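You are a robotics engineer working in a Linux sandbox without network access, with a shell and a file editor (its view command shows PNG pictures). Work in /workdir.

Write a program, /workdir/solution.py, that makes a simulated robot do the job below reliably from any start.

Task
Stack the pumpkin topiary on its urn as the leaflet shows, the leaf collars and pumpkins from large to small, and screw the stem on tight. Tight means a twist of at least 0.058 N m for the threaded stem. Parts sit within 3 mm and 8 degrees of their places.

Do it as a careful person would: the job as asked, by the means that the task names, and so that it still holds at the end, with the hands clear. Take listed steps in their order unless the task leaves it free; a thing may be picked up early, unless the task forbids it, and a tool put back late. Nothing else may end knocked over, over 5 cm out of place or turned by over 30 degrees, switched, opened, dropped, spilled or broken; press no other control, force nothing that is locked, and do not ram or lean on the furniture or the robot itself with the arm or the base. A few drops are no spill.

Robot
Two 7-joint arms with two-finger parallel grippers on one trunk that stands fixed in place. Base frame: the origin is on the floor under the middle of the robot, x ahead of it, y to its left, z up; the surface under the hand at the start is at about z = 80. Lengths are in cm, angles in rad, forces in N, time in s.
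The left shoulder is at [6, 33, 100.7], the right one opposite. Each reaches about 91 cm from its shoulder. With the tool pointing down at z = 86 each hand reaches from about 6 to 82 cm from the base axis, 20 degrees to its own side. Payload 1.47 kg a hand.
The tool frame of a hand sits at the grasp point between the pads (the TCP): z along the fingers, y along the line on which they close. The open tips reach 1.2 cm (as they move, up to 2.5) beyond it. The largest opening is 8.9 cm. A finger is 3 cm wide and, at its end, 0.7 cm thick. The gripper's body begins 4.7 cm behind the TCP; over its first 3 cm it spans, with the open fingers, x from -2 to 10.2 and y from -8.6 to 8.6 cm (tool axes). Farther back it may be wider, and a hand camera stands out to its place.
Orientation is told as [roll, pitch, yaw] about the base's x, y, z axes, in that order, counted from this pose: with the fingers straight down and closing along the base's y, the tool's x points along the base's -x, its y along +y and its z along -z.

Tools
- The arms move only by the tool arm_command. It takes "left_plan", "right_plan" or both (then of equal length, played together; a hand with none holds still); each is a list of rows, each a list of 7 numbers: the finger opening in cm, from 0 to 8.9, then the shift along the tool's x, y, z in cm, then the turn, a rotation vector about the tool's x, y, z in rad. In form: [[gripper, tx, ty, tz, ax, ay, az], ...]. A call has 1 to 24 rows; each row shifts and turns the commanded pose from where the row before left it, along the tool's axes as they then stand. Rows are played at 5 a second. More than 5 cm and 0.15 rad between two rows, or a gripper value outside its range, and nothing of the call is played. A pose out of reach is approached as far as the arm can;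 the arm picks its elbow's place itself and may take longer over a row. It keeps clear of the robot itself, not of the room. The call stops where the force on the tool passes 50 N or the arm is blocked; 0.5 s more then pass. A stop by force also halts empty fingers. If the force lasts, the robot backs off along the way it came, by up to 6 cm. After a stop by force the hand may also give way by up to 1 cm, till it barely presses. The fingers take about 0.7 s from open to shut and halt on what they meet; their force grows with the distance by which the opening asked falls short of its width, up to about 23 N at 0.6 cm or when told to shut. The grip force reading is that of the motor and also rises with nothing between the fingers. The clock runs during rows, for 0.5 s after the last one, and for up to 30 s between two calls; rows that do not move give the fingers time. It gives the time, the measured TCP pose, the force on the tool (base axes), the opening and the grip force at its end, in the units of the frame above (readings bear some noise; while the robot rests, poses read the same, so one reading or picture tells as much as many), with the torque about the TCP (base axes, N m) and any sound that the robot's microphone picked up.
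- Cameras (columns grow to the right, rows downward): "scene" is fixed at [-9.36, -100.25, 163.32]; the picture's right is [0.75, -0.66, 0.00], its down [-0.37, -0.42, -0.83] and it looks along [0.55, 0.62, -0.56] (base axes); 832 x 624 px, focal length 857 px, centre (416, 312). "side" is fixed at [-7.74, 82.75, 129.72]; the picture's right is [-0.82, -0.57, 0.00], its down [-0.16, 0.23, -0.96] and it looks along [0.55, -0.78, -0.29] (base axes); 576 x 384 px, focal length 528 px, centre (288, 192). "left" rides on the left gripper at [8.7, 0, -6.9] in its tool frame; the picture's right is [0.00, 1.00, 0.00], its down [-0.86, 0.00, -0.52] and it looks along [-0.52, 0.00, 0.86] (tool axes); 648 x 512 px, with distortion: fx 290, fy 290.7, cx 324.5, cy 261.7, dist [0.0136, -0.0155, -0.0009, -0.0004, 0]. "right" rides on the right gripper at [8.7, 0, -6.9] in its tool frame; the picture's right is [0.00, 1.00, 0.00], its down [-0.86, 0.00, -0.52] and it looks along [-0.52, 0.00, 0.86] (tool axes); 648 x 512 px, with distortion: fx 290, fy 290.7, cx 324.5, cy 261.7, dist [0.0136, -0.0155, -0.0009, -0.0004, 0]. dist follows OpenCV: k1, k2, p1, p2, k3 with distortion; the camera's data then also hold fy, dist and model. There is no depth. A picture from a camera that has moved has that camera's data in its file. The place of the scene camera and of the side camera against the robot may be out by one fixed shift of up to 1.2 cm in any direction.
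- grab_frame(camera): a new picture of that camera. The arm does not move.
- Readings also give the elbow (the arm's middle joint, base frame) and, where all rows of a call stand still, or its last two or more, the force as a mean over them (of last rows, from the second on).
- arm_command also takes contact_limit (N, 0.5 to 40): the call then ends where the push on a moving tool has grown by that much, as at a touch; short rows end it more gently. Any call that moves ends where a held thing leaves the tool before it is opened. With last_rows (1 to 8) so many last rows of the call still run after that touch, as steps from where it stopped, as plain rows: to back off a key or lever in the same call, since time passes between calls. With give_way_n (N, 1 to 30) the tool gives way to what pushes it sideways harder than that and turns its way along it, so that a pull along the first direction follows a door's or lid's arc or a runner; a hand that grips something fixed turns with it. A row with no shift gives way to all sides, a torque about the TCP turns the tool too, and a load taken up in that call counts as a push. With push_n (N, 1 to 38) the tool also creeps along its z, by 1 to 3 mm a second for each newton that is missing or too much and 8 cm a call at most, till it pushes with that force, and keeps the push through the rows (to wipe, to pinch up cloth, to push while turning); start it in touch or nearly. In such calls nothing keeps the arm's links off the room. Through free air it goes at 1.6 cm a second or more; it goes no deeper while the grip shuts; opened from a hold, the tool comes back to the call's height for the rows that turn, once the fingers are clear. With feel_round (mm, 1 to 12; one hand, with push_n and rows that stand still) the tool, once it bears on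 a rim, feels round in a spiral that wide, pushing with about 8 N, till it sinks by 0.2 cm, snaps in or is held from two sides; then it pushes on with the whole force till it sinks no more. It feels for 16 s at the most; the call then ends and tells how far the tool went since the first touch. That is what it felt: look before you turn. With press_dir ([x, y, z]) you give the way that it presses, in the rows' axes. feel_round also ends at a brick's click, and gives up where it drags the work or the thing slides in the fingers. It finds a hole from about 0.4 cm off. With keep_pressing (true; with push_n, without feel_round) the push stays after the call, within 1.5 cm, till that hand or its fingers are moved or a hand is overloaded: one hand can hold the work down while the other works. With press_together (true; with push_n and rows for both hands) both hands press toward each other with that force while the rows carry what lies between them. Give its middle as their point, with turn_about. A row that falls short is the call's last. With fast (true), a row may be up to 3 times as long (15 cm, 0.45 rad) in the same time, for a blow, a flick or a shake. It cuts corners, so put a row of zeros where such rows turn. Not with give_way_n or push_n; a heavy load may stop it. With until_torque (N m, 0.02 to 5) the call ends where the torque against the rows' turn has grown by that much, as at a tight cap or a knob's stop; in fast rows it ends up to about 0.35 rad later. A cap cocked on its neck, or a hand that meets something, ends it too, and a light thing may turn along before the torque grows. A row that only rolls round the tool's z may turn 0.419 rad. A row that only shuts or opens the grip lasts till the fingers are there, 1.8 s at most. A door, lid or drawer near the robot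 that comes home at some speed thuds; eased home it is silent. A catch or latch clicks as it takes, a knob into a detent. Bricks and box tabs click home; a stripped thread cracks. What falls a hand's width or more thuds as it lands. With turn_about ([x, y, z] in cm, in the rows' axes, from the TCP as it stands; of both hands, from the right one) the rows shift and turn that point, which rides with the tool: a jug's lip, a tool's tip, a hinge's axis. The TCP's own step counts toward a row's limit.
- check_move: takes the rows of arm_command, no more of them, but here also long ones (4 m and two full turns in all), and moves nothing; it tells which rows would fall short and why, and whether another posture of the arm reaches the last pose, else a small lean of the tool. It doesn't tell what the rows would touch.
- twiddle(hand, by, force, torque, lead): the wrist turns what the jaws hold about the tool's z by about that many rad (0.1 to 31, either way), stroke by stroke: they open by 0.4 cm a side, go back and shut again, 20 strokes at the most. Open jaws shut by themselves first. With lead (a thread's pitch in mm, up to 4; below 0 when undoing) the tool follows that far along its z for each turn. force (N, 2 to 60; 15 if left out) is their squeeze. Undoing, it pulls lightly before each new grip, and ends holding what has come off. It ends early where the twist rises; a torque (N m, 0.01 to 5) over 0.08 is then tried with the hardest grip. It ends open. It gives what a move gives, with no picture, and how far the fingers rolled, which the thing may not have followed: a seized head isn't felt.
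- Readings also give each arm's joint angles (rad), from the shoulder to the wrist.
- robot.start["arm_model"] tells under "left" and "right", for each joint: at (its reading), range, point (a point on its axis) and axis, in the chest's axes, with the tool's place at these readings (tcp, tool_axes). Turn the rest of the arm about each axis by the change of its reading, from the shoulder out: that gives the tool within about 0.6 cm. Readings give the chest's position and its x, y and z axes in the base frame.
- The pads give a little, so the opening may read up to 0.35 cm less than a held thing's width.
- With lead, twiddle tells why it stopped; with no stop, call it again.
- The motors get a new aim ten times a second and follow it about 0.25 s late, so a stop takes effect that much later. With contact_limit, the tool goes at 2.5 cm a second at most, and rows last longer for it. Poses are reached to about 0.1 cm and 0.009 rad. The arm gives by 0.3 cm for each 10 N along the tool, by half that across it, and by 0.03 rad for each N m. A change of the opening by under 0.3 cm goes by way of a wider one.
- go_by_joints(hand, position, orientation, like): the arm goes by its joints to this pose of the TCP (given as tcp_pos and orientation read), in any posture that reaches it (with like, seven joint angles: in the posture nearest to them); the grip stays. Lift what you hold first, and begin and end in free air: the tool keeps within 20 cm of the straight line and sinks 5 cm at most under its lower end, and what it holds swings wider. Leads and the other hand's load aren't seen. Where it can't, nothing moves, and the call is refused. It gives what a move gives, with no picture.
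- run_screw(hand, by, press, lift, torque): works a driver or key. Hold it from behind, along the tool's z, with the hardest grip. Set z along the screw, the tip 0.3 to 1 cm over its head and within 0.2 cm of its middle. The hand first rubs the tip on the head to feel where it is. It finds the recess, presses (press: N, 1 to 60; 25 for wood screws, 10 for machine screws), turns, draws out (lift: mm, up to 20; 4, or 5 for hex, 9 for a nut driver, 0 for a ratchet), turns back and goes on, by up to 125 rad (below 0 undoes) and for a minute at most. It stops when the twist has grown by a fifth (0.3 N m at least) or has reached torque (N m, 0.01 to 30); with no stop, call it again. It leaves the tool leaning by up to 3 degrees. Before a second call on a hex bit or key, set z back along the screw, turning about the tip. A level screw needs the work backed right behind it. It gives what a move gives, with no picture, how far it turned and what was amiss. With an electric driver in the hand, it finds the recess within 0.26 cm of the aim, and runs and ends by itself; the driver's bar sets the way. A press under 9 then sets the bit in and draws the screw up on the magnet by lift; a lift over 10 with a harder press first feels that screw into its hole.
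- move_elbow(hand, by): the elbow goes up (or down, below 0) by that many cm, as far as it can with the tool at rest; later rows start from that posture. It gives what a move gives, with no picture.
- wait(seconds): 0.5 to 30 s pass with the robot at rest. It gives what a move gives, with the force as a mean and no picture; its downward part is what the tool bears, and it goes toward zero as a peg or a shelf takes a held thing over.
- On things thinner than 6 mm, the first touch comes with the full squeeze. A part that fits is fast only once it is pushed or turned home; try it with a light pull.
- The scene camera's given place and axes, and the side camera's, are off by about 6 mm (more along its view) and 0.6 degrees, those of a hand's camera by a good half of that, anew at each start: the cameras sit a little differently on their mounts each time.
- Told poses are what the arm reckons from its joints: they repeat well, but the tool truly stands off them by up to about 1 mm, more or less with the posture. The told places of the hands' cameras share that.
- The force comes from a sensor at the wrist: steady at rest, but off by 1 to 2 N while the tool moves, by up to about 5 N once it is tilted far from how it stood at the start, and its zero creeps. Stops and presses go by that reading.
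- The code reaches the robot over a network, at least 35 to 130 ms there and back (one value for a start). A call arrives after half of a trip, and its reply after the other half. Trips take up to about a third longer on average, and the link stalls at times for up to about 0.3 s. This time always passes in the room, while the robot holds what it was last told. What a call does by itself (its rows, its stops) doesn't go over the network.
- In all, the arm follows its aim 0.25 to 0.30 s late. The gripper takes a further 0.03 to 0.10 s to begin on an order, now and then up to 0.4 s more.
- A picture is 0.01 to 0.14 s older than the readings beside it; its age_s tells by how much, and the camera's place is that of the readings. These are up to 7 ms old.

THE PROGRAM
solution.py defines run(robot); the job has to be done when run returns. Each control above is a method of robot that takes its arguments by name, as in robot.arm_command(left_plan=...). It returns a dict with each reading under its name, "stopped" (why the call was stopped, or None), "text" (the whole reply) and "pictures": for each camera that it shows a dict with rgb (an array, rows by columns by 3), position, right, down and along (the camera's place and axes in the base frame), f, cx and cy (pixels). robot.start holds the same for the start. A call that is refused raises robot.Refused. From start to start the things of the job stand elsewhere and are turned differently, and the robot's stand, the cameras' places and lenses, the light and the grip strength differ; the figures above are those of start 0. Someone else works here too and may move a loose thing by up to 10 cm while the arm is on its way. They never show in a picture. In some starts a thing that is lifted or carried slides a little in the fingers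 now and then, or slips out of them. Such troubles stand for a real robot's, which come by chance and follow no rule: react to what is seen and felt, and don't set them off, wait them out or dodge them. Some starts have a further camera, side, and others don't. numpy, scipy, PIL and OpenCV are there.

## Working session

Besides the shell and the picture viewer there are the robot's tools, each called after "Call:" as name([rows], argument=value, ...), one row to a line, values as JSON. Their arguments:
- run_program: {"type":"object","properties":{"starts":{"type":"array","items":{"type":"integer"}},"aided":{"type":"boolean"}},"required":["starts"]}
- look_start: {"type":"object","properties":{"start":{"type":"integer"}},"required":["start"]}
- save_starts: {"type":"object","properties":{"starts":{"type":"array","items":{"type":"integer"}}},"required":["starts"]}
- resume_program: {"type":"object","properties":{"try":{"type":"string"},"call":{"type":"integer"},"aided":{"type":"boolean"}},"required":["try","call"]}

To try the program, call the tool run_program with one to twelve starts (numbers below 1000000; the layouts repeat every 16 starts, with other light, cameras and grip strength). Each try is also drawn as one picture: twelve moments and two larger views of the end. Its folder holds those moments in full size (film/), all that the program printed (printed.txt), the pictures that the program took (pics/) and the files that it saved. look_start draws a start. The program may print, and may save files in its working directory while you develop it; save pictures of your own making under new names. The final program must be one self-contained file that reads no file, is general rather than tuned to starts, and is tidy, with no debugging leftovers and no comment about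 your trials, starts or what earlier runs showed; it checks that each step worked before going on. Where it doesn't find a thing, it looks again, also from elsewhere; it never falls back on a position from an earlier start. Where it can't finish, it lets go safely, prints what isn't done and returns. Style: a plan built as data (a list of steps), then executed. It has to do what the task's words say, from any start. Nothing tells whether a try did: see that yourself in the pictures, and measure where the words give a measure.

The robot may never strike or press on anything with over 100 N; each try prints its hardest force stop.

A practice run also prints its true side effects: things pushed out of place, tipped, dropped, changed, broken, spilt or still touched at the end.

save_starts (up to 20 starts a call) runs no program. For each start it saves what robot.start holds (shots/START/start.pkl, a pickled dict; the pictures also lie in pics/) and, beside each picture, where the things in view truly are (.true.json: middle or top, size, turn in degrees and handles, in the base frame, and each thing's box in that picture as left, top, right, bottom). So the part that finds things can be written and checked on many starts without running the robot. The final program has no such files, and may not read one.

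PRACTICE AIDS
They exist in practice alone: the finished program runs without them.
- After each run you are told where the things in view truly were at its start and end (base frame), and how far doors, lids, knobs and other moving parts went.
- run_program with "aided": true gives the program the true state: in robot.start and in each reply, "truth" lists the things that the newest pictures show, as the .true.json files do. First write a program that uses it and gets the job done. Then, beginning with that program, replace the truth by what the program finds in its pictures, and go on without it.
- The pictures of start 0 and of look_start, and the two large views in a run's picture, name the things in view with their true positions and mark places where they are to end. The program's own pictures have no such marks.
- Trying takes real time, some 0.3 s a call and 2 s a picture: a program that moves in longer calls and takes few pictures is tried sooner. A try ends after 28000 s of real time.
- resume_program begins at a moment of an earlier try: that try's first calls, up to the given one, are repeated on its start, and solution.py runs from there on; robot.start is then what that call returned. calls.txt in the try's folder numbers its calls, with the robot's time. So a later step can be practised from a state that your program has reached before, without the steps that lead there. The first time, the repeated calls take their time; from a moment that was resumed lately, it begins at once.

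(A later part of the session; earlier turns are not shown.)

```bash
cd /workdir && cat dev/src/10_geom.py dev/src/15_parts.py dev/src/20_arm.py dev/src/30_space.py dev/src/35_view.py
```

```text
"""Stacks the pumpkin topiary on its urn and screws the stem on. Lengths are in cm, angles in rad."""
import math
from dataclasses import dataclass
from functools import cached_property

import cv2
import numpy as np
from scipy import ndimage
from scipy.optimize import least_squares
from scipy.spatial.transform import Rotation

HANDS = ("left", "right")
UP = np.array([0.0, 0.0, 1.0])
TABLE_Z = 80.0
BOARD_Z = 80.9
WIDE_OPEN = 8.9


class Trouble(Exception):
    """A step did not work out."""


class DeadEnd(Trouble):
    """Trouble that another attempt would not mend."""


# ---------------------------------------------------------------- geometry

def unit(v):
    v = np.asarray(v, float)
    return v / np.maximum(np.linalg.norm(v, axis=-1, keepdims=True), 1e-12)


def norm(v):
    return np.linalg.norm(v, axis=-1)


def turn(vector):
    return Rotation.from_rotvec(np.array(vector, float)).as_matrix()


def turn_vector(matrix):
    return Rotation.from_matrix(matrix).as_rotvec()


def angle_between(a, b):
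    return math.acos(float(np.clip(unit(a) @ unit(b), -1, 1)))


def heading(yaw):
    return np.array([math.cos(yaw), math.sin(yaw), 0.0])


def frame_along(axis):
    """The frame that the shortest turn from upright to this axis gives."""
    side = np.cross(UP, axis)
    if norm(side) < 1e-9:
        return np.eye(3) if axis[2] > 0 else np.diag([1.0, -1.0, -1.0])
    return turn(unit(side) * angle_between(UP, axis))


def circle(radius, z=0.0, count=24):
    """Points on a level circle and the outward directions there."""
    angles = np.arange(count) * 2 * np.pi / count
    outward = np.stack([np.cos(angles), np.sin(angles), 0 * angles], -1)
    return radius * outward + z * UP, outward


def lattice(reach, step, rises):
    steps = np.arange(-reach, reach + 1e-6, step)
    return np.stack(np.meshgrid(steps, steps, rises), -1).reshape(-1, 3)


def grid_points(xs, ys, z):
    return np.stack(np.broadcast_arrays(xs[:, None], ys[None], z), -1)


FINGERS_DOWN = np.diag([-1.0, 1.0, -1.0])


def tool_axes(yaw, lean):
    """Fingers down, then leaning to point along the heading yaw; the camera is then on the low side."""
    return turn([0, 0, yaw]) @ turn([0, -lean, 0]) @ FINGERS_DOWN


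@dataclass
class Pose:
    p: np.ndarray
    R: np.ndarray

    def __matmul__(self, other):
        return Pose(self.p + self.R @ other.p, self.R @ other.R)

    def inverse(self):
        return Pose(-self.R.T @ self.p, self.R.T)

    def apply(self, points):
        return np.asarray(points, float) @ self.R.T + self.p

    def shifted(self, by):
        return Pose(self.p + by, self.R)

    def backed(self, by):
        return self.shifted(-by * self.R[:, 2])

    def towards(self, other, share):
        return Pose(self.p + share * (other.p - self.p), self.R @ turn(share * turn_vector(self.R.T @ other.R)))

    def steps_to(self, other, shift, angle):
        return max(1, math.ceil(max(norm(other.p - self.p) / shift, norm(turn_vector(self.R.T @ other.R)) / angle)))

    @property
    def axis(self):
        return self.R[:, 2]


# ---------------------------------------------------------------- the things of the job

@dataclass(frozen=True)
class Part:
    name: str
    kind: str
    colour: str
    radius: float
    height: float
    grip_width: float


URN = Part("urn", "urn", "moss", 4.9, 6.2, 0.0)
LARGE_COLLAR = Part("large leaf collar", "collar", "brown", 4.85, 1.6, 2.6)
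LARGE_PUMPKIN = Part("large pumpkin", "pumpkin", "green", 2.95, 4.4, 5.8)
MIDDLE_COLLAR = Part("middle leaf collar", "collar", "orange", 3.9, 1.6, 2.6)
MIDDLE_PUMPKIN = Part("middle pumpkin", "pumpkin", "white", 2.5, 3.8, 4.9)
SMALL_COLLAR = Part("small leaf collar", "collar", "red", 3.25, 1.6, 2.6)
SMALL_PUMPKIN = Part("small pumpkin", "pumpkin", "teal", 2.05, 3.2, 4.05)
STEM = Part("stem", "stem", "bark", 1.05, 3.4, 1.6)
STACK = (LARGE_COLLAR, LARGE_PUMPKIN, MIDDLE_COLLAR, MIDDLE_PUMPKIN, SMALL_COLLAR, SMALL_PUMPKIN, STEM)

MOSS_Z = 86.0
MOSS_RADIUS = 4.35
ROD_TOP_Z = 103.1
ROD_RADIUS = 0.3
HUB_RADIUS = 1.35
LEAF_DEPTH = 1.33
HOLE_RADIUS = 0.39


# ---------------------------------------------------------------- the robot's body

FINGER_HALF_WIDTH = 1.5


def tip_reach(gap):
    """How far the finger tips stand beyond the TCP; the linkage swings them forward as they close."""
    return -3.0 + math.sqrt(5.5 ** 2 - (gap / 2 - 0.9) ** 2)


def gripper_balls(gap):
    """Balls (x, y, z, radius) in the tool frame that cover the gripper: first the fingers, then the rest."""
    tip, half = tip_reach(gap), gap / 2
    fingers = [(x, s * (half + 0.35), tip - back, 0.4)
               for s in (-1, 1) for x in (-1.1, 0, 1.1) for back in (0.4, 1.3, 2.2, 3.1)]
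    rest = []
    for s in (-1, 1):
        rest += [(0, s * (half + 1.2), tip - 3.9, 1.5), (0, s * (half + 2.1), tip - 5.8, 1.3),
                 (0, s * (half + 3.0), tip - 7.6, 1.3)]
    rest += [(x, y, -5.9, 1.3) for x in (-1.0, 1.0) for y in (-4, -2, 0, 2, 4)]
    rest += [(0, y, z, r) for y in (-2.6, 0, 2.6) for z, r in ((-7.8, 2.8), (-10.5, 3.2), (-13.2, 3.6))]
    rest += [(-4.7, y, z, 1.15) for y in (-0.8, 0.8) for z in (-9.1, -10.9)]
    rest += [(9.5, 0, -8.0, 1.9), (7.3, 0, -9.8, 0.9), (5.5, 0, -11.0, 0.9)]
    rest += [(0, 0, -16.8, 5.3), (0, 0, -21, 4.5), (0, 0, -25, 4.5)]
    return np.array(fingers), np.array(rest, float)


class Arm:
    """Kinematics of one arm, for many postures at once."""

    def __init__(self, model, chest):
        self.rest = np.array(model["at"])
        self.limits = np.array(model["range"])
        self.points = chest.apply(model["point"])
        self.axes = unit(model["axis"]) @ chest.R.T
        self.tool = chest @ Pose(np.array(model["tcp"]), Rotation.from_matrix(np.array(model["tool_axes"]).T).as_matrix())
        self.skews = np.array([np.cross(np.eye(3), a) for a in self.axes])
        shoulder, elbow, wrist = self.points[0], self.points[3], self.points[4]
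        bend = wrist + self.axes[4] * ((elbow - wrist) @ self.axes[4])
        balls = [(2, shoulder + share * (elbow - shoulder), 7.0) for share in (0, 0.35, 0.7, 1)]
        balls += [(3, (elbow + bend) / 2 + 0.1 * (wrist - bend), 6.5)]
        balls += [(4, bend + share * (wrist - bend), 6.0) for share in (0.25, 0.43, 0.61, 0.8)]
        balls += [(4, wrist + side * self.axes[5], 5.5) for side in (-3.5, 3.5)]
        balls += [(5, (wrist + self.points[6]) / 2, 4.5)]
        self.ball_link = [b[0] for b in balls]
        self.ball_at = np.array([b[1] for b in balls])
        self.ball_radius = np.array([b[2] for b in balls])

    def links(self, q):
        """Turn and shift of each link, shaped (n, 7, 3, 3) and (n, 7, 3)."""
        d = np.atleast_2d(q) - self.rest
        turns = (np.eye(3) + np.sin(d)[..., None, None] * self.skews
                 + (1 - np.cos(d))[..., None, None] * (self.skews @ self.skews))
        shifts = self.points - np.einsum("njab,jb->nja", turns, self.points)
        for j in range(1, 7):
            shifts[:, j] = shifts[:, j - 1] + np.einsum("nab,nb->na", turns[:, j - 1], shifts[:, j])
            turns[:, j] = turns[:, j - 1] @ turns[:, j]
        return turns, shifts

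    def tool_of(self, turns, shifts):
        return turns[:, 6] @ self.tool.p + shifts[:, 6], turns[:, 6] @ self.tool.R

    def pose(self, q):
        p, R = self.tool_of(*self.links(q))
        return Pose(p[0], R[0])

    def balls(self, q, carried):
        """Middles (n, m, 3) and radii (m) of the arm's balls and of those carried in the tool frame."""
        turns, shifts = self.links(q)
        own = np.einsum("nmab,mb->nma", turns[:, self.ball_link], self.ball_at) + shifts[:, self.ball_link]
        p, R = self.tool_of(turns, shifts)
        at_tool = np.einsum("nab,mb->nma", R, carried[:, :3]) + p[:, None]
        return np.concatenate([own, at_tool], 1), np.concatenate([self.ball_radius, carried[:, 3]])

    def solve(self, q, p, R, rounds, damping=1e-3):
        """Moves postures to the tool poses by least joint motion, as the robot does. Gives them, the miss and the ease."""
        q = np.array(q, float)
        for i in range(rounds + 1):
            turns, shifts = self.links(q)
            now_p, now_R = self.tool_of(turns, shifts)
            axes = np.einsum("njab,jb->nja", turns, self.axes)
            points = np.einsum("njab,jb->nja", turns, self.points) + shifts
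            jacobian = np.concatenate([np.cross(axes, now_p[:, None] - points) / 30, axes], 2)
            error = np.concatenate([(p - now_p) / 30, turn_vector(R @ now_R.transpose(0, 2, 1))], 1)
            square = jacobian.transpose(0, 2, 1) @ jacobian
            if i == rounds:
                return q, norm(error), np.sqrt(np.abs(np.linalg.eigvalsh(square)[:, 0]))
            step = (jacobian @ np.linalg.solve(square + damping * np.eye(6), error[..., None]))[..., 0]
            q += step * np.minimum(1, 0.5 / np.maximum(np.abs(step).max(1, keepdims=True), 1e-9))

    def slack(self, q):
        return np.minimum(q - self.limits[:, 0], self.limits[:, 1] - q).min(-1)

    def postures(self, p, R):
        """Elbow-up postures, with the elbow swung to several sides, for each tool pose. Gives them and their pose's index."""
        swings = np.array([-1.3, -0.85, -0.4, 0.0, 0.4, 0.85, 1.3])
        index = np.repeat(np.arange(len(p)), len(swings))
        p, R, swing = p[index], R[index], np.tile(swings, len(p))
        wrist = p - 22 * R[:, :, 2] - self.points[0]
        now = self.points[4] - self.points[0]
        q = np.tile(self.rest, (len(p), 1))
        ahead = np.sign(np.cross(self.axes[1], UP) @ now)
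        aim = np.arctan2(wrist[:, 1], wrist[:, 0])
        first = np.cross(self.axes[1], UP) * ahead
        q[:, 0] += (aim - math.atan2(first[1], first[0])) * self.axes[0][2]
        q[:, 1] = np.clip((norm(wrist) - 38) / 28, 0.15, 1.2) * ahead
        q[:, 0] -= 0.7 * swing * self.axes[0][2] * self.axes[2][2] / abs(self.axes[2][2])
        q[:, 2] = swing
        q[:, 3] = np.clip(2.7 - (norm(wrist) - 25) / 22, 0.7, 2.6)
        q[:, 4], q[:, 5] = 0.0, 0.9
        _, now_R = self.tool_of(*self.links(q))
        last_axis = np.sign(self.axes[6] @ self.tool.axis)
        local = now_R.transpose(0, 2, 1) @ R
        q[:, 6] += last_axis * np.arctan2(local[:, 1, 0] - local[:, 0, 1], local[:, 0, 0] + local[:, 1, 1])
        q, miss, _ = self.solve(q, p, R, 14)
        q[:, ::2] = (q[:, ::2] + np.pi) % (2 * np.pi) - np.pi
        good = (miss < 2e-3) & (self.slack(q) > 0.08)
        return q[good], index[good]


# ---------------------------------------------------------------- what is in the way

GRID_LOW = np.array([26.0, -78.0, TABLE_Z])
GRID_SHAPE = (70, 130, 50)
NEAR_X, FAR_X = 39.0, 88.0
MAP_STEP = 0.25
MAP_XS, MAP_YS = (GRID_LOW[k] + np.arange(0, GRID_SHAPE[k], MAP_STEP) for k in (0, 1))


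def drum_distance(points, pose, radius, half_height):
    local = (points - pose.p) @ pose.R
    out = np.stack([np.hypot(local[..., 0], local[..., 1]) - radius, np.abs(local[..., 2]) - half_height], -1)
    return norm(np.maximum(out, 0)) + np.minimum(out.max(-1), 0)


def drums_of(part, pose):
    """Drums (pose, radius, half height) that cover a thing. The urn's pose is at the moss, the others' at their middles."""
    if part.kind == "urn":
        rod = (ROD_TOP_Z - MOSS_Z) / 2
        return [(pose.backed(4), 4.1, 2), (pose.backed(0.9), part.radius, 1.2), (pose.backed(-rod), ROD_RADIUS, rod)]
    if part.kind == "collar":
        return [(pose.backed(0.55), part.radius, 0.25), (pose, HUB_RADIUS, part.height / 2)]
    return [(pose, part.radius, part.height / 2)]


def balls_of(part, pose):
    """Balls (x, y, z, radius) that cover a carried part."""
    if part.kind == "collar":
        middles, radii = np.vstack([circle(part.radius - 0.4, -0.4, 12)[0], np.zeros(3)]), [0.4] * 12 + [0.8]
    elif part.kind == "stem":
        middles, radii = np.outer([-0.8, 0, 0.8], UP), [0.9] * 3
    else:
        middles, radii = circle(part.radius - part.height / 2, 0, 6)[0], [part.height / 2] * 6
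    return np.column_stack([pose.apply(middles), radii])


class Space:
    """The table, the boards and the surroundings as maps, and the things of the job by their last known poses."""

    def __init__(self):
        self.poses = {}
        unknown = np.broadcast_to(MAP_XS[::4, None] > NEAR_X, GRID_SHAPE[:2])
        self.set_room(np.full((len(MAP_XS), len(MAP_YS)), BOARD_Z), np.zeros(GRID_SHAPE[:2], bool),
                      np.where(unknown, ROD_TOP_Z, TABLE_Z))

    def set_room(self, floor, bare, heights):
        self.floor, self.bare = floor, bare
        solid = GRID_LOW[2] + np.arange(GRID_SHAPE[2]) < heights[..., None] - 1e-6
        self.distance = ndimage.distance_transform_edt(~solid).astype(np.float32) - 0.5

    def floor_at(self, points):
        cell = np.clip(np.rint((points[..., :2] - GRID_LOW[:2]) / MAP_STEP).astype(int), 0, np.array(self.floor.shape) - 1)
        return self.floor[cell[..., 0], cell[..., 1]]

    def gaps(self, middles, radii, ignore=(), floor=True):
        """Free distance around each ball."""
        cells = np.moveaxis(middles - GRID_LOW, -1, 0)
        gap = ndimage.map_coordinates(self.distance, cells, order=1, mode="nearest")
        if floor:
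            gap = np.minimum(gap, middles[..., 2] - np.where(np.greater(radii, 1), BOARD_Z - 0.3, self.floor_at(middles)))
        for part, pose in self.poses.items():
            if part not in ignore:
                for drum in drums_of(part, pose):
                    gap = np.minimum(gap, drum_distance(middles, *drum))
        return gap - radii

    def free_spots(self, part, near, count=4):
        """Roomy places on bare, level ground where the part could stand, as its poses there."""
        cells = grid_points(MAP_XS[::4], MAP_YS[::4], self.floor[::4, ::4] + part.height / 2)
        level = np.maximum(*(ndimage.distance_transform_edt(self.bare & (self.floor[::4, ::4] == z)) for z in (TABLE_Z, BOARD_Z)))
        room = self.gaps(cells, part.radius, floor=False)
        cost = 0.08 * norm(cells - near) + 12 / np.clip(room, 1, 12) + 4 / np.clip(level - part.radius, 0.5, 5)
        cost[(level < part.radius + 1.5) | (room < 3) | (cells[..., 0] < 38) | (cells[..., 0] > 70)] = np.inf
        spots = []
        while len(spots) < count and np.isfinite(cost.min()):
            place = cells[np.unravel_index(cost.argmin(), cost.shape)]
            spots.append(Pose(place, np.eye(3)))
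            cost[norm(cells - place) < 9] = np.inf
        return spots


# ---------------------------------------------------------------- cameras

MOUNT = Pose(np.array([8.66, 0.0, -6.9]), np.array([[0, 1, 0], [-0.856, 0, -0.517], [-0.517, 0, 0.856]]).T)
MOUNT.R = Rotation.from_matrix(MOUNT.R).as_matrix()
PALM_EDGE = (2.4, 0.0, -4.5)


class View:
    """A picture with the pose of its camera (x right, y down, z along)."""

    def __init__(self, picture, mount=None, board_tone=None, gap=WIDE_OPEN):
        self.picture, self.board_tone, self.gap, self.summed = picture, board_tone, gap, {}
        axes = np.array([picture["right"], picture["down"], picture["along"]], float).T
        self.camera = Pose(np.array(picture["position"], float), Rotation.from_matrix(axes).as_matrix())
        self.tool = None
        if mount is not None:
            self.tool = self.camera @ MOUNT.inverse()
            self.camera = self.tool @ mount
        self.focal = np.array([picture["f"], picture.get("fy", picture["f"])])
        self.middle = np.array([picture["cx"], picture["cy"]]) - 0.5
        self.lens = np.array(picture.get("dist", np.zeros(5)), float)
        self.rgb = np.asarray(picture["rgb"], np.float32)

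    def project(self, points, camera=None):
        camera = camera or self.camera
        local = (np.asarray(points, float) - camera.p) @ camera.R
        ahead = np.maximum(local[..., 2], 0.3)
        x, y = np.clip(local[..., 0] / ahead, -1.3, 1.3), np.clip(local[..., 1] / ahead, -1.3, 1.3)
        k1, k2, p1, p2, k3 = self.lens
        r2 = x * x + y * y
        bulge = 1 + r2 * (k1 + r2 * (k2 + r2 * k3))
        bent = np.stack([x * bulge + 2 * p1 * x * y + p2 * (r2 + 2 * x * x),
                         y * bulge + p1 * (r2 + 2 * y * y) + 2 * p2 * x * y], -1)
        return np.where(local[..., 2:] > 0.3, bent * self.focal + self.middle, -1e3)

    def rays(self, pixels):
        bent = (np.asarray(pixels, float) - self.middle) / self.focal
        flat = cv2.undistortPoints(bent.reshape(-1, 1, 2), np.eye(3), self.lens).reshape(bent.shape)
        return unit(np.concatenate([flat, np.ones(flat.shape[:-1] + (1,))], -1)) @ self.camera.R.T

    def inside(self, pixels, margin=1):
        size = np.array(self.rgb.shape[1::-1])
        return ((pixels >= margin) & (pixels <= size - 1 - margin)).all(-1)

    @cached_property
    def unblocked(self):
        """The pixels that the camera's own gripper leaves free."""
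        free = np.ones(self.rgb.shape[:2], np.uint8)
        if self.tool is not None:
            balls = np.vstack(gripper_balls(self.gap))
            balls = balls[(balls[:, 2] > -6.5) & (balls[:, 0] < 4)]
            middles = self.tool.apply(balls[:, :3])
            depths = np.maximum((middles - self.camera.p) @ self.camera.axis, 4)
            for (x, y), radius in zip(self.project(middles), (balls[:, 3] + 0.25) * self.focal[0] / depths):
                cv2.circle(free, (int(x), int(y)), int(radius), 0, -1)
            free[int(self.project(self.tool.apply(PALM_EDGE))[1]):] = 0
        return free

    def sees(self, points):
        pixels = self.project(points)
        return self.inside(pixels, 2) & (sample(self.unblocked, pixels) > 0)

    @cached_property
    def tones(self):
        return tones_of(self.rgb, 0.9) - self.board_tone

    @cached_property
    def shares(self):
        return colour_shares(self.tones)

    def share(self, *colours):
        if colours not in self.summed:
            self.summed[colours] = sum(self.shares[colour].astype(np.float32) for colour in colours) / 255
        return self.summed[colours]


def sample(image, pixels):
    """The image's values at pixels of any array shape, by linear interpolation."""
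    flat = np.asarray(pixels, np.float32).reshape(-1, 2)
    padded = np.concatenate([flat, np.zeros((512 - len(flat) % 512, 2), np.float32)]).reshape(-1, 512, 2)
    values = cv2.remap(image, padded, None, cv2.INTER_LINEAR, borderMode=cv2.BORDER_REPLICATE)
    return values.reshape(-1, *image.shape[2:])[:len(flat)].reshape(np.shape(pixels)[:-1] + image.shape[2:])


def tool_for_camera(position, axes):
    return Pose(position - axes @ MOUNT.p, axes)
```

```bash
cd /workdir && cat dev/src/40_hand.py dev/src/50_calib.py dev/src/55_colour.py dev/src/60_survey.py
```

```text
# ---------------------------------------------------------------- moving

CRUISE_Z = 110.0


@dataclass
class Route:
    """Tool poses to pass in straight moves, and the posture to begin them in."""
    hand: "Hand"
    cost: float
    posture: np.ndarray
    poses: list
    choice: int


def cheapest(options):
    return min((option for option in options if option), key=lambda option: option.cost, default=None)


class Hand:
    """One arm with its gripper: its readings, its moves and what it holds."""

    def __init__(self, rig, name):
        self.rig, self.name, self.side = rig, name, 1 if name == "left" else -1
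        start = rig.robot.start
        self.arm = Arm(start["arm_model"][name], Pose(np.array(start["chest position"]), np.array(start["chest axes"]).T))
        self.asked_gap = WIDE_OPEN
        self.part, self.held = None, None
        self.mount, self.board_tone = None, None

    def reading(self, what):
        return np.array(self.rig.readings[f"{self.name}_{what}"], float)

    @property
    def pose(self):
        return Pose(self.reading("tcp_pos"), Rotation.from_euler("xyz", self.reading("orientation")).as_matrix() @ FINGERS_DOWN)

    @property
    def q(self):
        return self.reading("joint angles")

    @property
    def gap(self):
        return float(self.reading("finger_gap"))

    @property
    def other(self):
        return self.rig.hands[HANDS[1 - HANDS.index(self.name)]]

    @property
    def holds(self):
        return self.part is not None and abs(self.gap - self.part.grip_width) < 0.5

    def check_grip(self):
        if not self.holds:
            raise Trouble(f"the {self.part.name} is not in the fingers")

    def carried(self):
        load = [balls_of(self.part, self.held)] if self.part else []
        return np.vstack([*gripper_balls(self.gap), *load])

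    def look(self):
        picture = self.rig.robot.grab_frame(camera=self.name)["pictures"][self.name]
        return View(picture, self.mount or MOUNT, self.board_tone, self.gap)

    def clearance(self, q, carried=None, ignore=(), partner=True):
        """The least free distance at each posture, counting the other arm as it stands."""
        middles, radii = self.arm.balls(q, self.carried() if carried is None else carried)
        gap = self.rig.space.gaps(middles, radii, ignore).min(1)
        if partner:
            theirs, their_radii = self.other.arm.balls(self.other.q, self.other.carried())
            big, their_big = radii > 1.25, their_radii > 1.25
            apart = norm(middles[:, big, None] - theirs[0, their_big]) - radii[big, None] - their_radii[their_big]
            gap = np.minimum(gap, apart.min((1, 2)) - 1.5)
        return gap

    def way_is_free(self, a, b, margin):
        count = int(np.abs(b - a).max() / 0.025) + 2
        return self.clearance(np.linspace(a, b, count)).min() >= margin

    def find_way(self, goal):
        """Postures that lead to the goal through free air; all but short ways go over the top."""
        start = self.q
        ends = self.clearance(np.array([start, goal])).min()
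        short = norm(self.arm.pose(goal).p - self.pose.p) < 15 and np.abs(goal - start).max() < 1
        random = np.random.default_rng(0)
        for margin in (min(3.0, ends - 0.3), min(1.0, ends - 0.3)):
            if short and self.way_is_free(start, goal, margin):
                return [goal]
            up, over = (self.raised(q, margin) for q in (start, goal))
            if self.way_is_free(up, over, margin):
                return [up, over, goal]
            low, high = self.arm.limits.T
            for spread in (0.25, 0.5, 0.8):
                vias = np.clip((up + over) / 2 + random.normal(0, spread, (60, 7)), low + 0.1, high - 0.1)
                vias = vias[self.clearance(vias) > margin]
                for via in sorted(vias, key=lambda v: norm(v - up) + norm(v - over))[:20]:
                    if self.way_is_free(up, via, margin) and self.way_is_free(via, over, margin):
                        return [up, via, over, goal]
        return None

    def raised(self, q, margin):
        """The posture with the tool drawn up and back as far as the way is free."""
        pose, best = self.arm.pose(q), q
        inward = unit((self.arm.points[0] - pose.p) * [1, 1, 0])
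        for drift in (0.3, 0.0, 0.8):
            now, rise = q, 0
            while pose.p[2] + rise < CRUISE_Z:
                rise += 3
                step, miss, _ = self.arm.solve(now[None], pose.p + rise * (UP + drift * inward), pose.R, 4)
                if miss[0] > 0.02 or self.arm.slack(step[0]) < 0.03 or not self.way_is_free(q, step[0], margin):
                    break
                now = step[0]
            if self.arm.pose(now).p[2] > self.arm.pose(best).p[2] + 0.1:
                best = now
        return best

    def travel(self, goal):
        """Goes by the joints to a posture."""
        way = self.find_way(goal)
        if way is None:
            raise Trouble(f"no free way for the {self.name} arm")
        for target in way:
            start = self.q
            legs = math.ceil(np.abs(target - start).max() - 0.015)
            for q in np.linspace(start, target, legs + 1)[1:]:
                pose = self.arm.pose(q)
                angles = Rotation.from_matrix(pose.R @ FINGERS_DOWN).as_euler("xyz")
                reply = self.rig.call("go_by_joints", hand=self.name, position=pose.p.tolist(), like=q.tolist(),
                                      orientation=angles.tolist())
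                if reply["stopped"]:
                    raise Trouble(f"the {self.name} arm was stopped: {reply['stopped']}")

    def rows_to(self, target, shift):
        start = self.pose
        count = start.steps_to(target, shift, 0.14)
        poses = [start.towards(target, i / count) for i in range(count + 1)]
        steps = [a.inverse() @ b for a, b in zip(poses, poses[1:])]
        return [[self.asked_gap, *step.p.tolist(), *turn_vector(step.R).tolist()] for step in steps]

    def play(self, rows, **options):
        for first in range(0, len(rows), 24):
            reply = self.rig.call("arm_command", **{f"{self.name}_plan": rows[first:first + 24]}, **options)
            if reply["stopped"]:
                break
        return reply["stopped"]

    def move(self, target, shift=3.5, **options):
        """Goes in a straight line. Gives the reason if it was stopped."""
        return self.play(self.rows_to(target, shift), **options)

    def go(self, target, **options):
        """Goes in a straight line through free air."""
        stopped = self.move(target, **options)
        if stopped:
            raise Trouble(f"the {self.name} arm was stopped: {stopped}")

    def swing(self, angle, twist, press=0):
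        """Turns the held part clockwise round the vertical, gathering speed gently and pressing down with this force.
        Gives the reason if it was stopped, as it is when the twist has grown by this much."""
        down = self.pose.R.T @ -UP
        steps = np.minimum(0.035 * np.arange(1, 20), 0.11)
        steps = steps[:np.searchsorted(np.cumsum(steps), angle) + 1]
        steps, options = steps * angle / steps.sum(), {}
        if press:
            steps, options = [0, 0, *steps], {"push_n": press, "press_dir": down.tolist()}
        rows = [[self.asked_gap, 0, 0, 0, *(step * down).tolist()] for step in steps]
        return self.play(rows, turn_about=self.held.p.tolist(), until_torque=twist, **options)

    def grip(self, gap):
        self.asked_gap = float(np.clip(gap, 0, WIDE_OPEN))
        if abs(self.asked_gap - self.gap) > 0.15:
            self.play([[self.asked_gap, 0, 0, 0, 0, 0, 0]])

    def follow(self, q, legs, gap, ignore=()):
        """Tries straight moves in thought. Each leg is (positions, axes), one per posture.
        Gives the last postures and the least clearance, joint slack and ease on the way."""
        p, R = self.arm.tool_of(*self.arm.links(q))
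        carried = gripper_balls(gap)[1]
        clear, slack, ease = self.clearance(q, carried, ignore), self.arm.slack(q), np.ones(len(q))
        for to_p, to_R in legs:
            spin = turn_vector(R.transpose(0, 2, 1) @ to_R)
            count = max(1, math.ceil(max(norm(to_p - p).max() / 2.5, norm(spin).max() / 0.15)))
            for share in np.arange(1, count + 1) / count:
                q, miss, easy = self.arm.solve(q, p + share * (to_p - p), R @ turn(share * spin), 2)
                clear = np.minimum(clear, self.clearance(q, carried, ignore))
                slack = np.minimum(slack, self.arm.slack(q))
                ease = np.minimum(ease, np.where(miss < 0.004, easy, 0))
            p, R = to_p, to_R
        return q, clear, slack, ease

    def best_way(self, ways, gap, costs=0.0, ignore=(), least=0.5):
        """Of several ways, each a list of tool poses, gives the best one as a Route, or None."""
        if not ways:
            return None
        p = np.array([[pose.p for pose in way] for way in ways])
        R = np.array([[pose.R for pose in way] for way in ways])
        q, index = self.arm.postures(p[:, 0], R[:, 0])
        near, miss, _ = self.arm.solve(np.tile(self.q, (len(ways), 1)), p[:, 0], R[:, 0], 14)
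        q, index = np.vstack([q, near[miss < 2e-3]]), np.concatenate([index, np.flatnonzero(miss < 2e-3)])
        if len(q) == 0:
            return None
        legs = [(p[index, k], R[index, k]) for k in range(1, p.shape[1])]
        _, clear, slack, ease = self.follow(q, legs or [(p[index, 0], R[index, 0])], gap, ignore)
        cost = (np.zeros(len(ways)) + costs)[index]
        cost += 2 / np.clip(clear, 0.2, 4) + 0.15 / np.clip(slack, 0.05, 0.5) + 0.06 / np.clip(ease, 0.01, 0.2)
        cost += 0.06 * np.abs(q - self.q).sum(1) + 0.2 * np.abs(q[:, 2]) + 1.5 * np.maximum(np.abs(q[:, 1]) - 1.3, 0)
        cost[(clear < least) | (slack < 0.1) | (ease < 0.06)] = np.inf
        best = int(np.argmin(cost))
        return Route(self, float(cost[best]), q[best], ways[index[best]], int(index[best])) if np.isfinite(cost[best]) else None

    def enter(self, route):
        """Goes to the beginning of a route."""
        if route is None:
            raise Trouble(f"the {self.name} arm can't get there")
        self.travel(route.posture)

    def park(self):
        places = [[Pose(np.array([x, self.side * y, z]), tool_axes(self.side * yaw, 0))]
                  for x, y, z in ((30, 44, 114), (26, 52, 116)) for yaw in (-0.9, -0.45, 0.45, 0.9)]
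        if min(norm(way[0].p - self.pose.p) for way in places) > 3:
            self.enter(self.best_way(places, self.gap))


class Rig:
    """The robot with its newest readings."""

    def __init__(self, robot):
        self.robot, self.readings = robot, robot.start
        self.space = Space()
        self.hands = {name: Hand(self, name) for name in HANDS}

    def call(self, control, **arguments):
        try:
            self.readings = getattr(self.robot, control)(**arguments)
        except self.robot.Refused as refusal:
            raise Trouble(f"{control} was refused: {refusal}") from refusal
        return self.readings


# ---------------------------------------------------------------- the hands' cameras on their mounts

# Straight outline edges of the wide open finger at +y, in the tool frame; the free side is to their right in the picture.
FINGER_EDGES = np.array([
    [[1.521, 4.60, 1.092], [1.521, 4.95, 1.092]], [[1.524, 5.198, 0.80], [1.524, 5.198, -0.35]],
    [[0.800, 5.834, -0.90], [0.805, 5.840, -2.35]], [[-0.90, 4.48, 1.187], [0.90, 4.48, 1.187]],
    [[-1.526, 4.475, -2.20], [-1.524, 4.48, 0.70]], [[-1.53, 4.85, -2.755], [-1.53, 4.65, -2.755]]])


def peak_places(scores, offsets):
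    """For each row of scores, the offset of its peak, refined by a parabola, and the peak's height."""
    k = np.clip(scores.argmax(1), 1, scores.shape[1] - 2)
    a, b, c = (scores[np.arange(len(k)), k + d] for d in (-1, 0, 1))
    return offsets[k] + (offsets[1] - offsets[0]) * np.clip(0.5 * (a - c) / np.minimum(a - 2 * b + c, -1e-9), -1, 1), b


def nudged(pose, step):
    return pose @ Pose(np.array(step[:3]), turn(step[3:6]))


def find_mount(views):
    """Where a hand's camera sits in the tool frame, from the outline of the open fingers. None if that isn't seen."""
    view, grey = views[0], np.mean([v.rgb.mean(2) for v in views], 0)
    edges = np.concatenate([FINGER_EDGES, FINGER_EDGES[:, ::-1] * [1, -1, 1]])
    share = np.linspace(0, 1, 8)[:, None]
    points = (edges[:, None, 0] * (1 - share) + edges[:, None, 1] * share).reshape(-1, 3)
    ahead = points + 0.01 * np.repeat(unit(edges[:, 1] - edges[:, 0]), 8, 0)
    outward = unit(view.project(ahead, MOUNT) - view.project(points, MOUNT))[:, ::-1] * [1, -1]

    steps = np.arange(-1.44, 1.45, 0.12)
    shifts = np.stack(np.meshgrid(steps, steps, steps), -1).reshape(-1, 1, 3)
    blurred, pixels = cv2.GaussianBlur(np.log(grey + 10), (0, 0), 2), view.project(points - shifts, MOUNT)
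    contrast = sample(blurred, pixels + 3 * outward) - sample(blurred, pixels - 3 * outward)
    mount = MOUNT.shifted(shifts[contrast.mean(1).argmax(), 0])

    smooth = cv2.GaussianBlur(grey, (0, 0), 0.8)
    for reach in (6, 3, 2, 2):
        offsets, pixels = np.arange(-reach - 1, reach + 1.01, 0.25), view.project(points, mount)
        profile = sample(smooth, pixels[:, None] + offsets[:, None] * outward[:, None])
        found, strength = peak_places(profile[:, 8:] - profile[:, :-8], offsets[4:-4])
        seen, targets = view.inside(pixels, 4) & (strength > 4), pixels + found[:, None] * outward

        def misses(step):
            pose = nudged(mount, step)
            off = ((view.project(points, pose) - targets) * outward).sum(1)
            return np.concatenate([(off + step[6]) * seen, [step[6]], 15 * turn_vector(MOUNT.R.T @ pose.R)])
        fit = least_squares(misses, np.zeros(7), loss="soft_l1", f_scale=0.25)
        mount = nudged(mount, fit.x)
    return mount if (seen & (np.abs(fit.fun[:len(seen)]) < 0.6)).mean() > 0.8 else None


# ---------------------------------------------------------------- colours

# Mean and spread of (log brightness, log red/green, log green/blue), counted from the tone of the boards.
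PALETTE = (
    ("wood", (-0.8, 0.19, 0.035), (0.35, 0.02, 0.035)),
    ("wood", (-0.8, 0.153, -0.028), (0.35, 0.018, 0.026)),
    ("wood", (-0.65, 0.11, -0.082), (0.3, 0.02, 0.025)),
    ("wood", (-0.35, 0.055, -0.14), (0.2, 0.03, 0.028)),
    ("board", (-0.25, 0.0, 0.0), (0.35, 0.018, 0.024)),
    ("felt", (-0.15, 0.28, -0.19), (0.35, 0.03, 0.025)),
    ("felt", (0.1, -0.1, -0.08), (0.35, 0.016, 0.018)),
    ("felt", (-0.5, 0.185, 0.27), (0.35, 0.025, 0.035)),
    ("paper", (0.0, -0.11, -0.24), (0.35, 0.025, 0.03)),
    ("crate", (-1.5, 0.01, -0.17), (0.4, 0.04, 0.04)),
    ("crate", (-1.45, 0.07, -0.11), (0.25, 0.03, 0.035)),
    ("moss", (-0.7, -0.14, 0.09), (0.35, 0.022, 0.035)),
    ("green", (-0.45, -0.32, -0.16), (0.4, 0.04, 0.035)),
    ("white", (-0.05, -0.065, -0.105), (0.35, 0.02, 0.028)),
    ("teal", (-0.7, -0.8, -0.31), (0.4, 0.16, 0.045)),
    ("brown", (-0.65, 0.125, 0.055), (0.4, 0.018, 0.026)),
    ("orange", (-1.0, 0.52, 0.37), (0.45, 0.09, 0.11)),
    ("red", (-1.0, 0.65, -0.1), (0.45, 0.18, 0.06)),
    ("twine", (-0.55, 0.082, 0.11), (0.38, 0.018, 0.028)),
    ("bark", (-1.2, 0.01, -0.08), (0.33, 0.028, 0.036)),
)
GROUND = ("wood", "board", "felt")
LOOK_ALIKE = {"white": ("white", "felt"), "bark": ("bark", "crate")}
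BOARD_OVER_WOOD = (-0.16, 0.02)


def tones_of(rgb, blur):
    logs = np.log(cv2.GaussianBlur(rgb, (0, 0), blur) + 4)
    return np.stack([logs.mean(-1), logs[..., 0] - logs[..., 1], logs[..., 1] - logs[..., 2]], -1)


def colour_shares(tones):
    """For each colour of the palette, how likely it is that these tones show it."""
    odds, channels = {}, cv2.split(tones)
    for name, mean, spread in PALETTE:
        apart = 1 + sum(((channel - m) / s) ** 2 for channel, m, s in zip(channels, mean, spread)) / 6
        odds[name] = odds.get(name, 0) + 1 / (math.prod(spread) * np.square(np.square(apart)))
    total = sum(odds.values()) + 6
    return {name: (255 * value / total).astype(np.uint8) for name, value in odds.items()}


def find_board_tone(views):
    """The tone of the boards in one camera's pictures: the tan cluster that is brighter than the table."""
    places = grid_points(np.arange(42, 78, 0.5), np.arange(-58, 28, 0.5), BOARD_Z)
    tones = np.vstack([sample(tones_of(view.rgb, 1.5), view.project(places))[view.sees(places)] for view in views])
    table = np.median(tones[tones[:, 1] > np.median(tones[:, 1])], 0)
    tones = tones[tones[:, 0] > table[0] + 0.1]
    tone = table[1:] + BOARD_OVER_WOOD
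    for reach in (0.07, 0.05, 0.04, 0.03, 0.03):
        near = tones[norm(tones[:, 1:] - tone) < reach]
        if len(near) < 300:
            return None
        tone = np.median(near[:, 1:], 0)
    return np.array([np.percentile(near[:, 0], 75), *tone], np.float32)
# ---------------------------------------------------------------- finding things from above

def ring_mean(image, inner, outer):
    """At each cell of a map, the mean over a ring round it."""
    reach = np.arange(-int(outer / MAP_STEP), int(outer / MAP_STEP) + 1) * MAP_STEP
    apart = np.hypot(reach[:, None], reach)
    kernel = ((apart >= inner) & (apart <= outer)).astype(np.float32)
    return cv2.filter2D(image, -1, kernel / kernel.sum(), borderType=cv2.BORDER_REPLICATE)


class Overlay:
    """Views laid over each other on a level plane; the steeper a view, the more it counts."""

    def __init__(self, views, z):
        places = grid_points(MAP_XS, MAP_YS, z)
        self.views, self.z = views, z
        self.pixels = [view.project(places).astype(np.float32) for view in views]
        self.weights = np.array([view.sees(places) * unit(view.camera.p - places)[..., 2] ** 6 for view in views], np.float32)

    def layers(self, image_of):
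        return np.array([cv2.remap(image_of(view), pixels, None, cv2.INTER_LINEAR) for view, pixels in zip(self.views, self.pixels)])

    def mean(self, layers):
        return (layers * self.weights).sum(0) / (self.weights.sum(0) + 0.003)

    def share(self, *colours):
        return self.mean(self.layers(lambda view: view.share(*colours)))

    def darkness(self, core, inner, outer):
        """How much darker a spot is than the ring round it."""
        light = self.layers(lambda view: view.tones[..., 0])
        return self.mean(np.array([np.clip(ring_mean(one, inner, outer) - ring_mean(one, 0, core), -1, 1) for one in light]))


def likeness(overlay, part):
    """A map of how much each place looks like the middle of this part, from 0 to about 1."""
    own, ground = overlay.share(part.colour), overlay.share(*GROUND)
    if part.kind == "urn":
        return ring_mean(own, 0, 4.2) * (1 - ring_mean(own, 4.4, 5.5))
    if part.kind == "collar":
        hub = ring_mean(overlay.share("twine"), 0.5, 1.3) + 0.3 * np.clip(overlay.darkness(0.3, 0.6, 1.1), 0, 1)
        return np.sqrt(np.maximum(hub * ring_mean(own, 1.7, 0.7 * part.radius), 0))
    if part.kind == "pumpkin":
        around = ring_mean(ground + overlay.share("brown", "orange", "red"), 1.4 * part.radius, 2.2 * part.radius)
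        return ring_mean(own, 0.3, 0.9 * part.radius) * (1 - ring_mean(own, 1.2 * part.radius, 1.7 * part.radius)) * around
    dark = np.clip(overlay.darkness(0.7, 1.5, 2.5) / 0.5, 0, 1)
    return ring_mean(own, 0, 0.8) * (0.4 + 0.6 * dark) * ring_mean(ground, 2.0, 4.5)


def spot(views, parts, count=3):
    """For each part, the places that look most like it as (likeness, place), the best first."""
    heights = {"urn": (MOSS_Z,), "collar": (81.5, 82.3), "pumpkin": (82.3, 83.4), "stem": (81.5, 82.3, 83.4)}
    overlays = {z: Overlay(views, z) for z in {z for part in parts for z in heights[part.kind]}}
    found = {}
    for part in parts:
        zs = heights[part.kind]
        scores = np.array([likeness(overlays[z], part) for z in zs])
        found[part] = []
        for _ in range(count):
            k, i, j = np.unravel_index(scores.argmax(), scores.shape)
            found[part].append((float(scores[k, i, j]), np.array([MAP_XS[i], MAP_YS[j], zs[k]])))
            scores[:, np.hypot(MAP_XS[:, None] - MAP_XS[i], MAP_YS - MAP_YS[j]) < part.radius + 2] = 0
    return found


LEAFLET_RISE = 1.75
CLUTTER_HEIGHT = 15.0
TALLEST = 28.0


def map_room(views, places):
    """Maps of the height of the floor, of where it is bare, and of how high things on it may stand.
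    Whatever is neither ground nor one of the job's things, at their places, is taken to be in the way."""
    cells = grid_points(MAP_XS[::4], MAP_YS[::4], TABLE_Z)
    overlay = Overlay(views, TABLE_Z + 0.4)
    ground, wood, paper = (cv2.blur(overlay.share(*colours), (5, 5))[::4, ::4]
                           for colours in (GROUND + ("brown",), ("wood", "brown", "board"), ("paper",)))
    loose = np.any([norm((cells - place)[..., :2]) < 1.3 * part.radius + 1.5 for part, place in places.items()], 0)

    def tidied(mask, speck, hole):
        mask = cv2.morphologyEx(mask.astype(np.uint8), cv2.MORPH_OPEN, np.ones((speck, speck)))
        return cv2.morphologyEx(mask, cv2.MORPH_CLOSE, np.ones((hole, hole))) > 0

    taken = tidied((ground < 0.55) & ~loose & (cells[..., 0] > NEAR_X), 3, 7)
    leaflet = ndimage.binary_opening(tidied(taken & (paper > 0.5), 3, 11), np.ones((1, 21)))
    heights = np.where(taken, CLUTTER_HEIGHT, 0.0)
    depth = np.cumsum(ndimage.binary_dilation(leaflet) & taken, 0)
    on_slope = ndimage.binary_dilation(leaflet, iterations=3) & (heights > 0)
    heights[on_slope] = np.minimum(1 + LEAFLET_RISE * ndimage.maximum_filter(depth, (1, 5)), TALLEST)[on_slope]
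    heights[cells[..., 0] > FAR_X] = TALLEST
    floor = np.full((len(MAP_XS), len(MAP_YS)), TABLE_Z)
    tan = tidied(Overlay(views, BOARD_Z).share("board") > 0.4, 5, 5)
    for contour in cv2.findContours(tan.astype(np.uint8), cv2.RETR_EXTERNAL, cv2.CHAIN_APPROX_SIMPLE)[0]:
        if cv2.contourArea(contour) * MAP_STEP ** 2 > 60:
            middle, size, angle = cv2.minAreaRect(contour)
            cv2.fillConvexPoly(floor, np.int32(np.rint(cv2.boxPoints((middle, np.add(size, 1), angle)))), BOARD_Z)
    bare = ((floor[::4, ::4] > TABLE_Z) | (wood > 0.45) | loose) & (heights == 0)
    return floor, bare, TABLE_Z + heights
```

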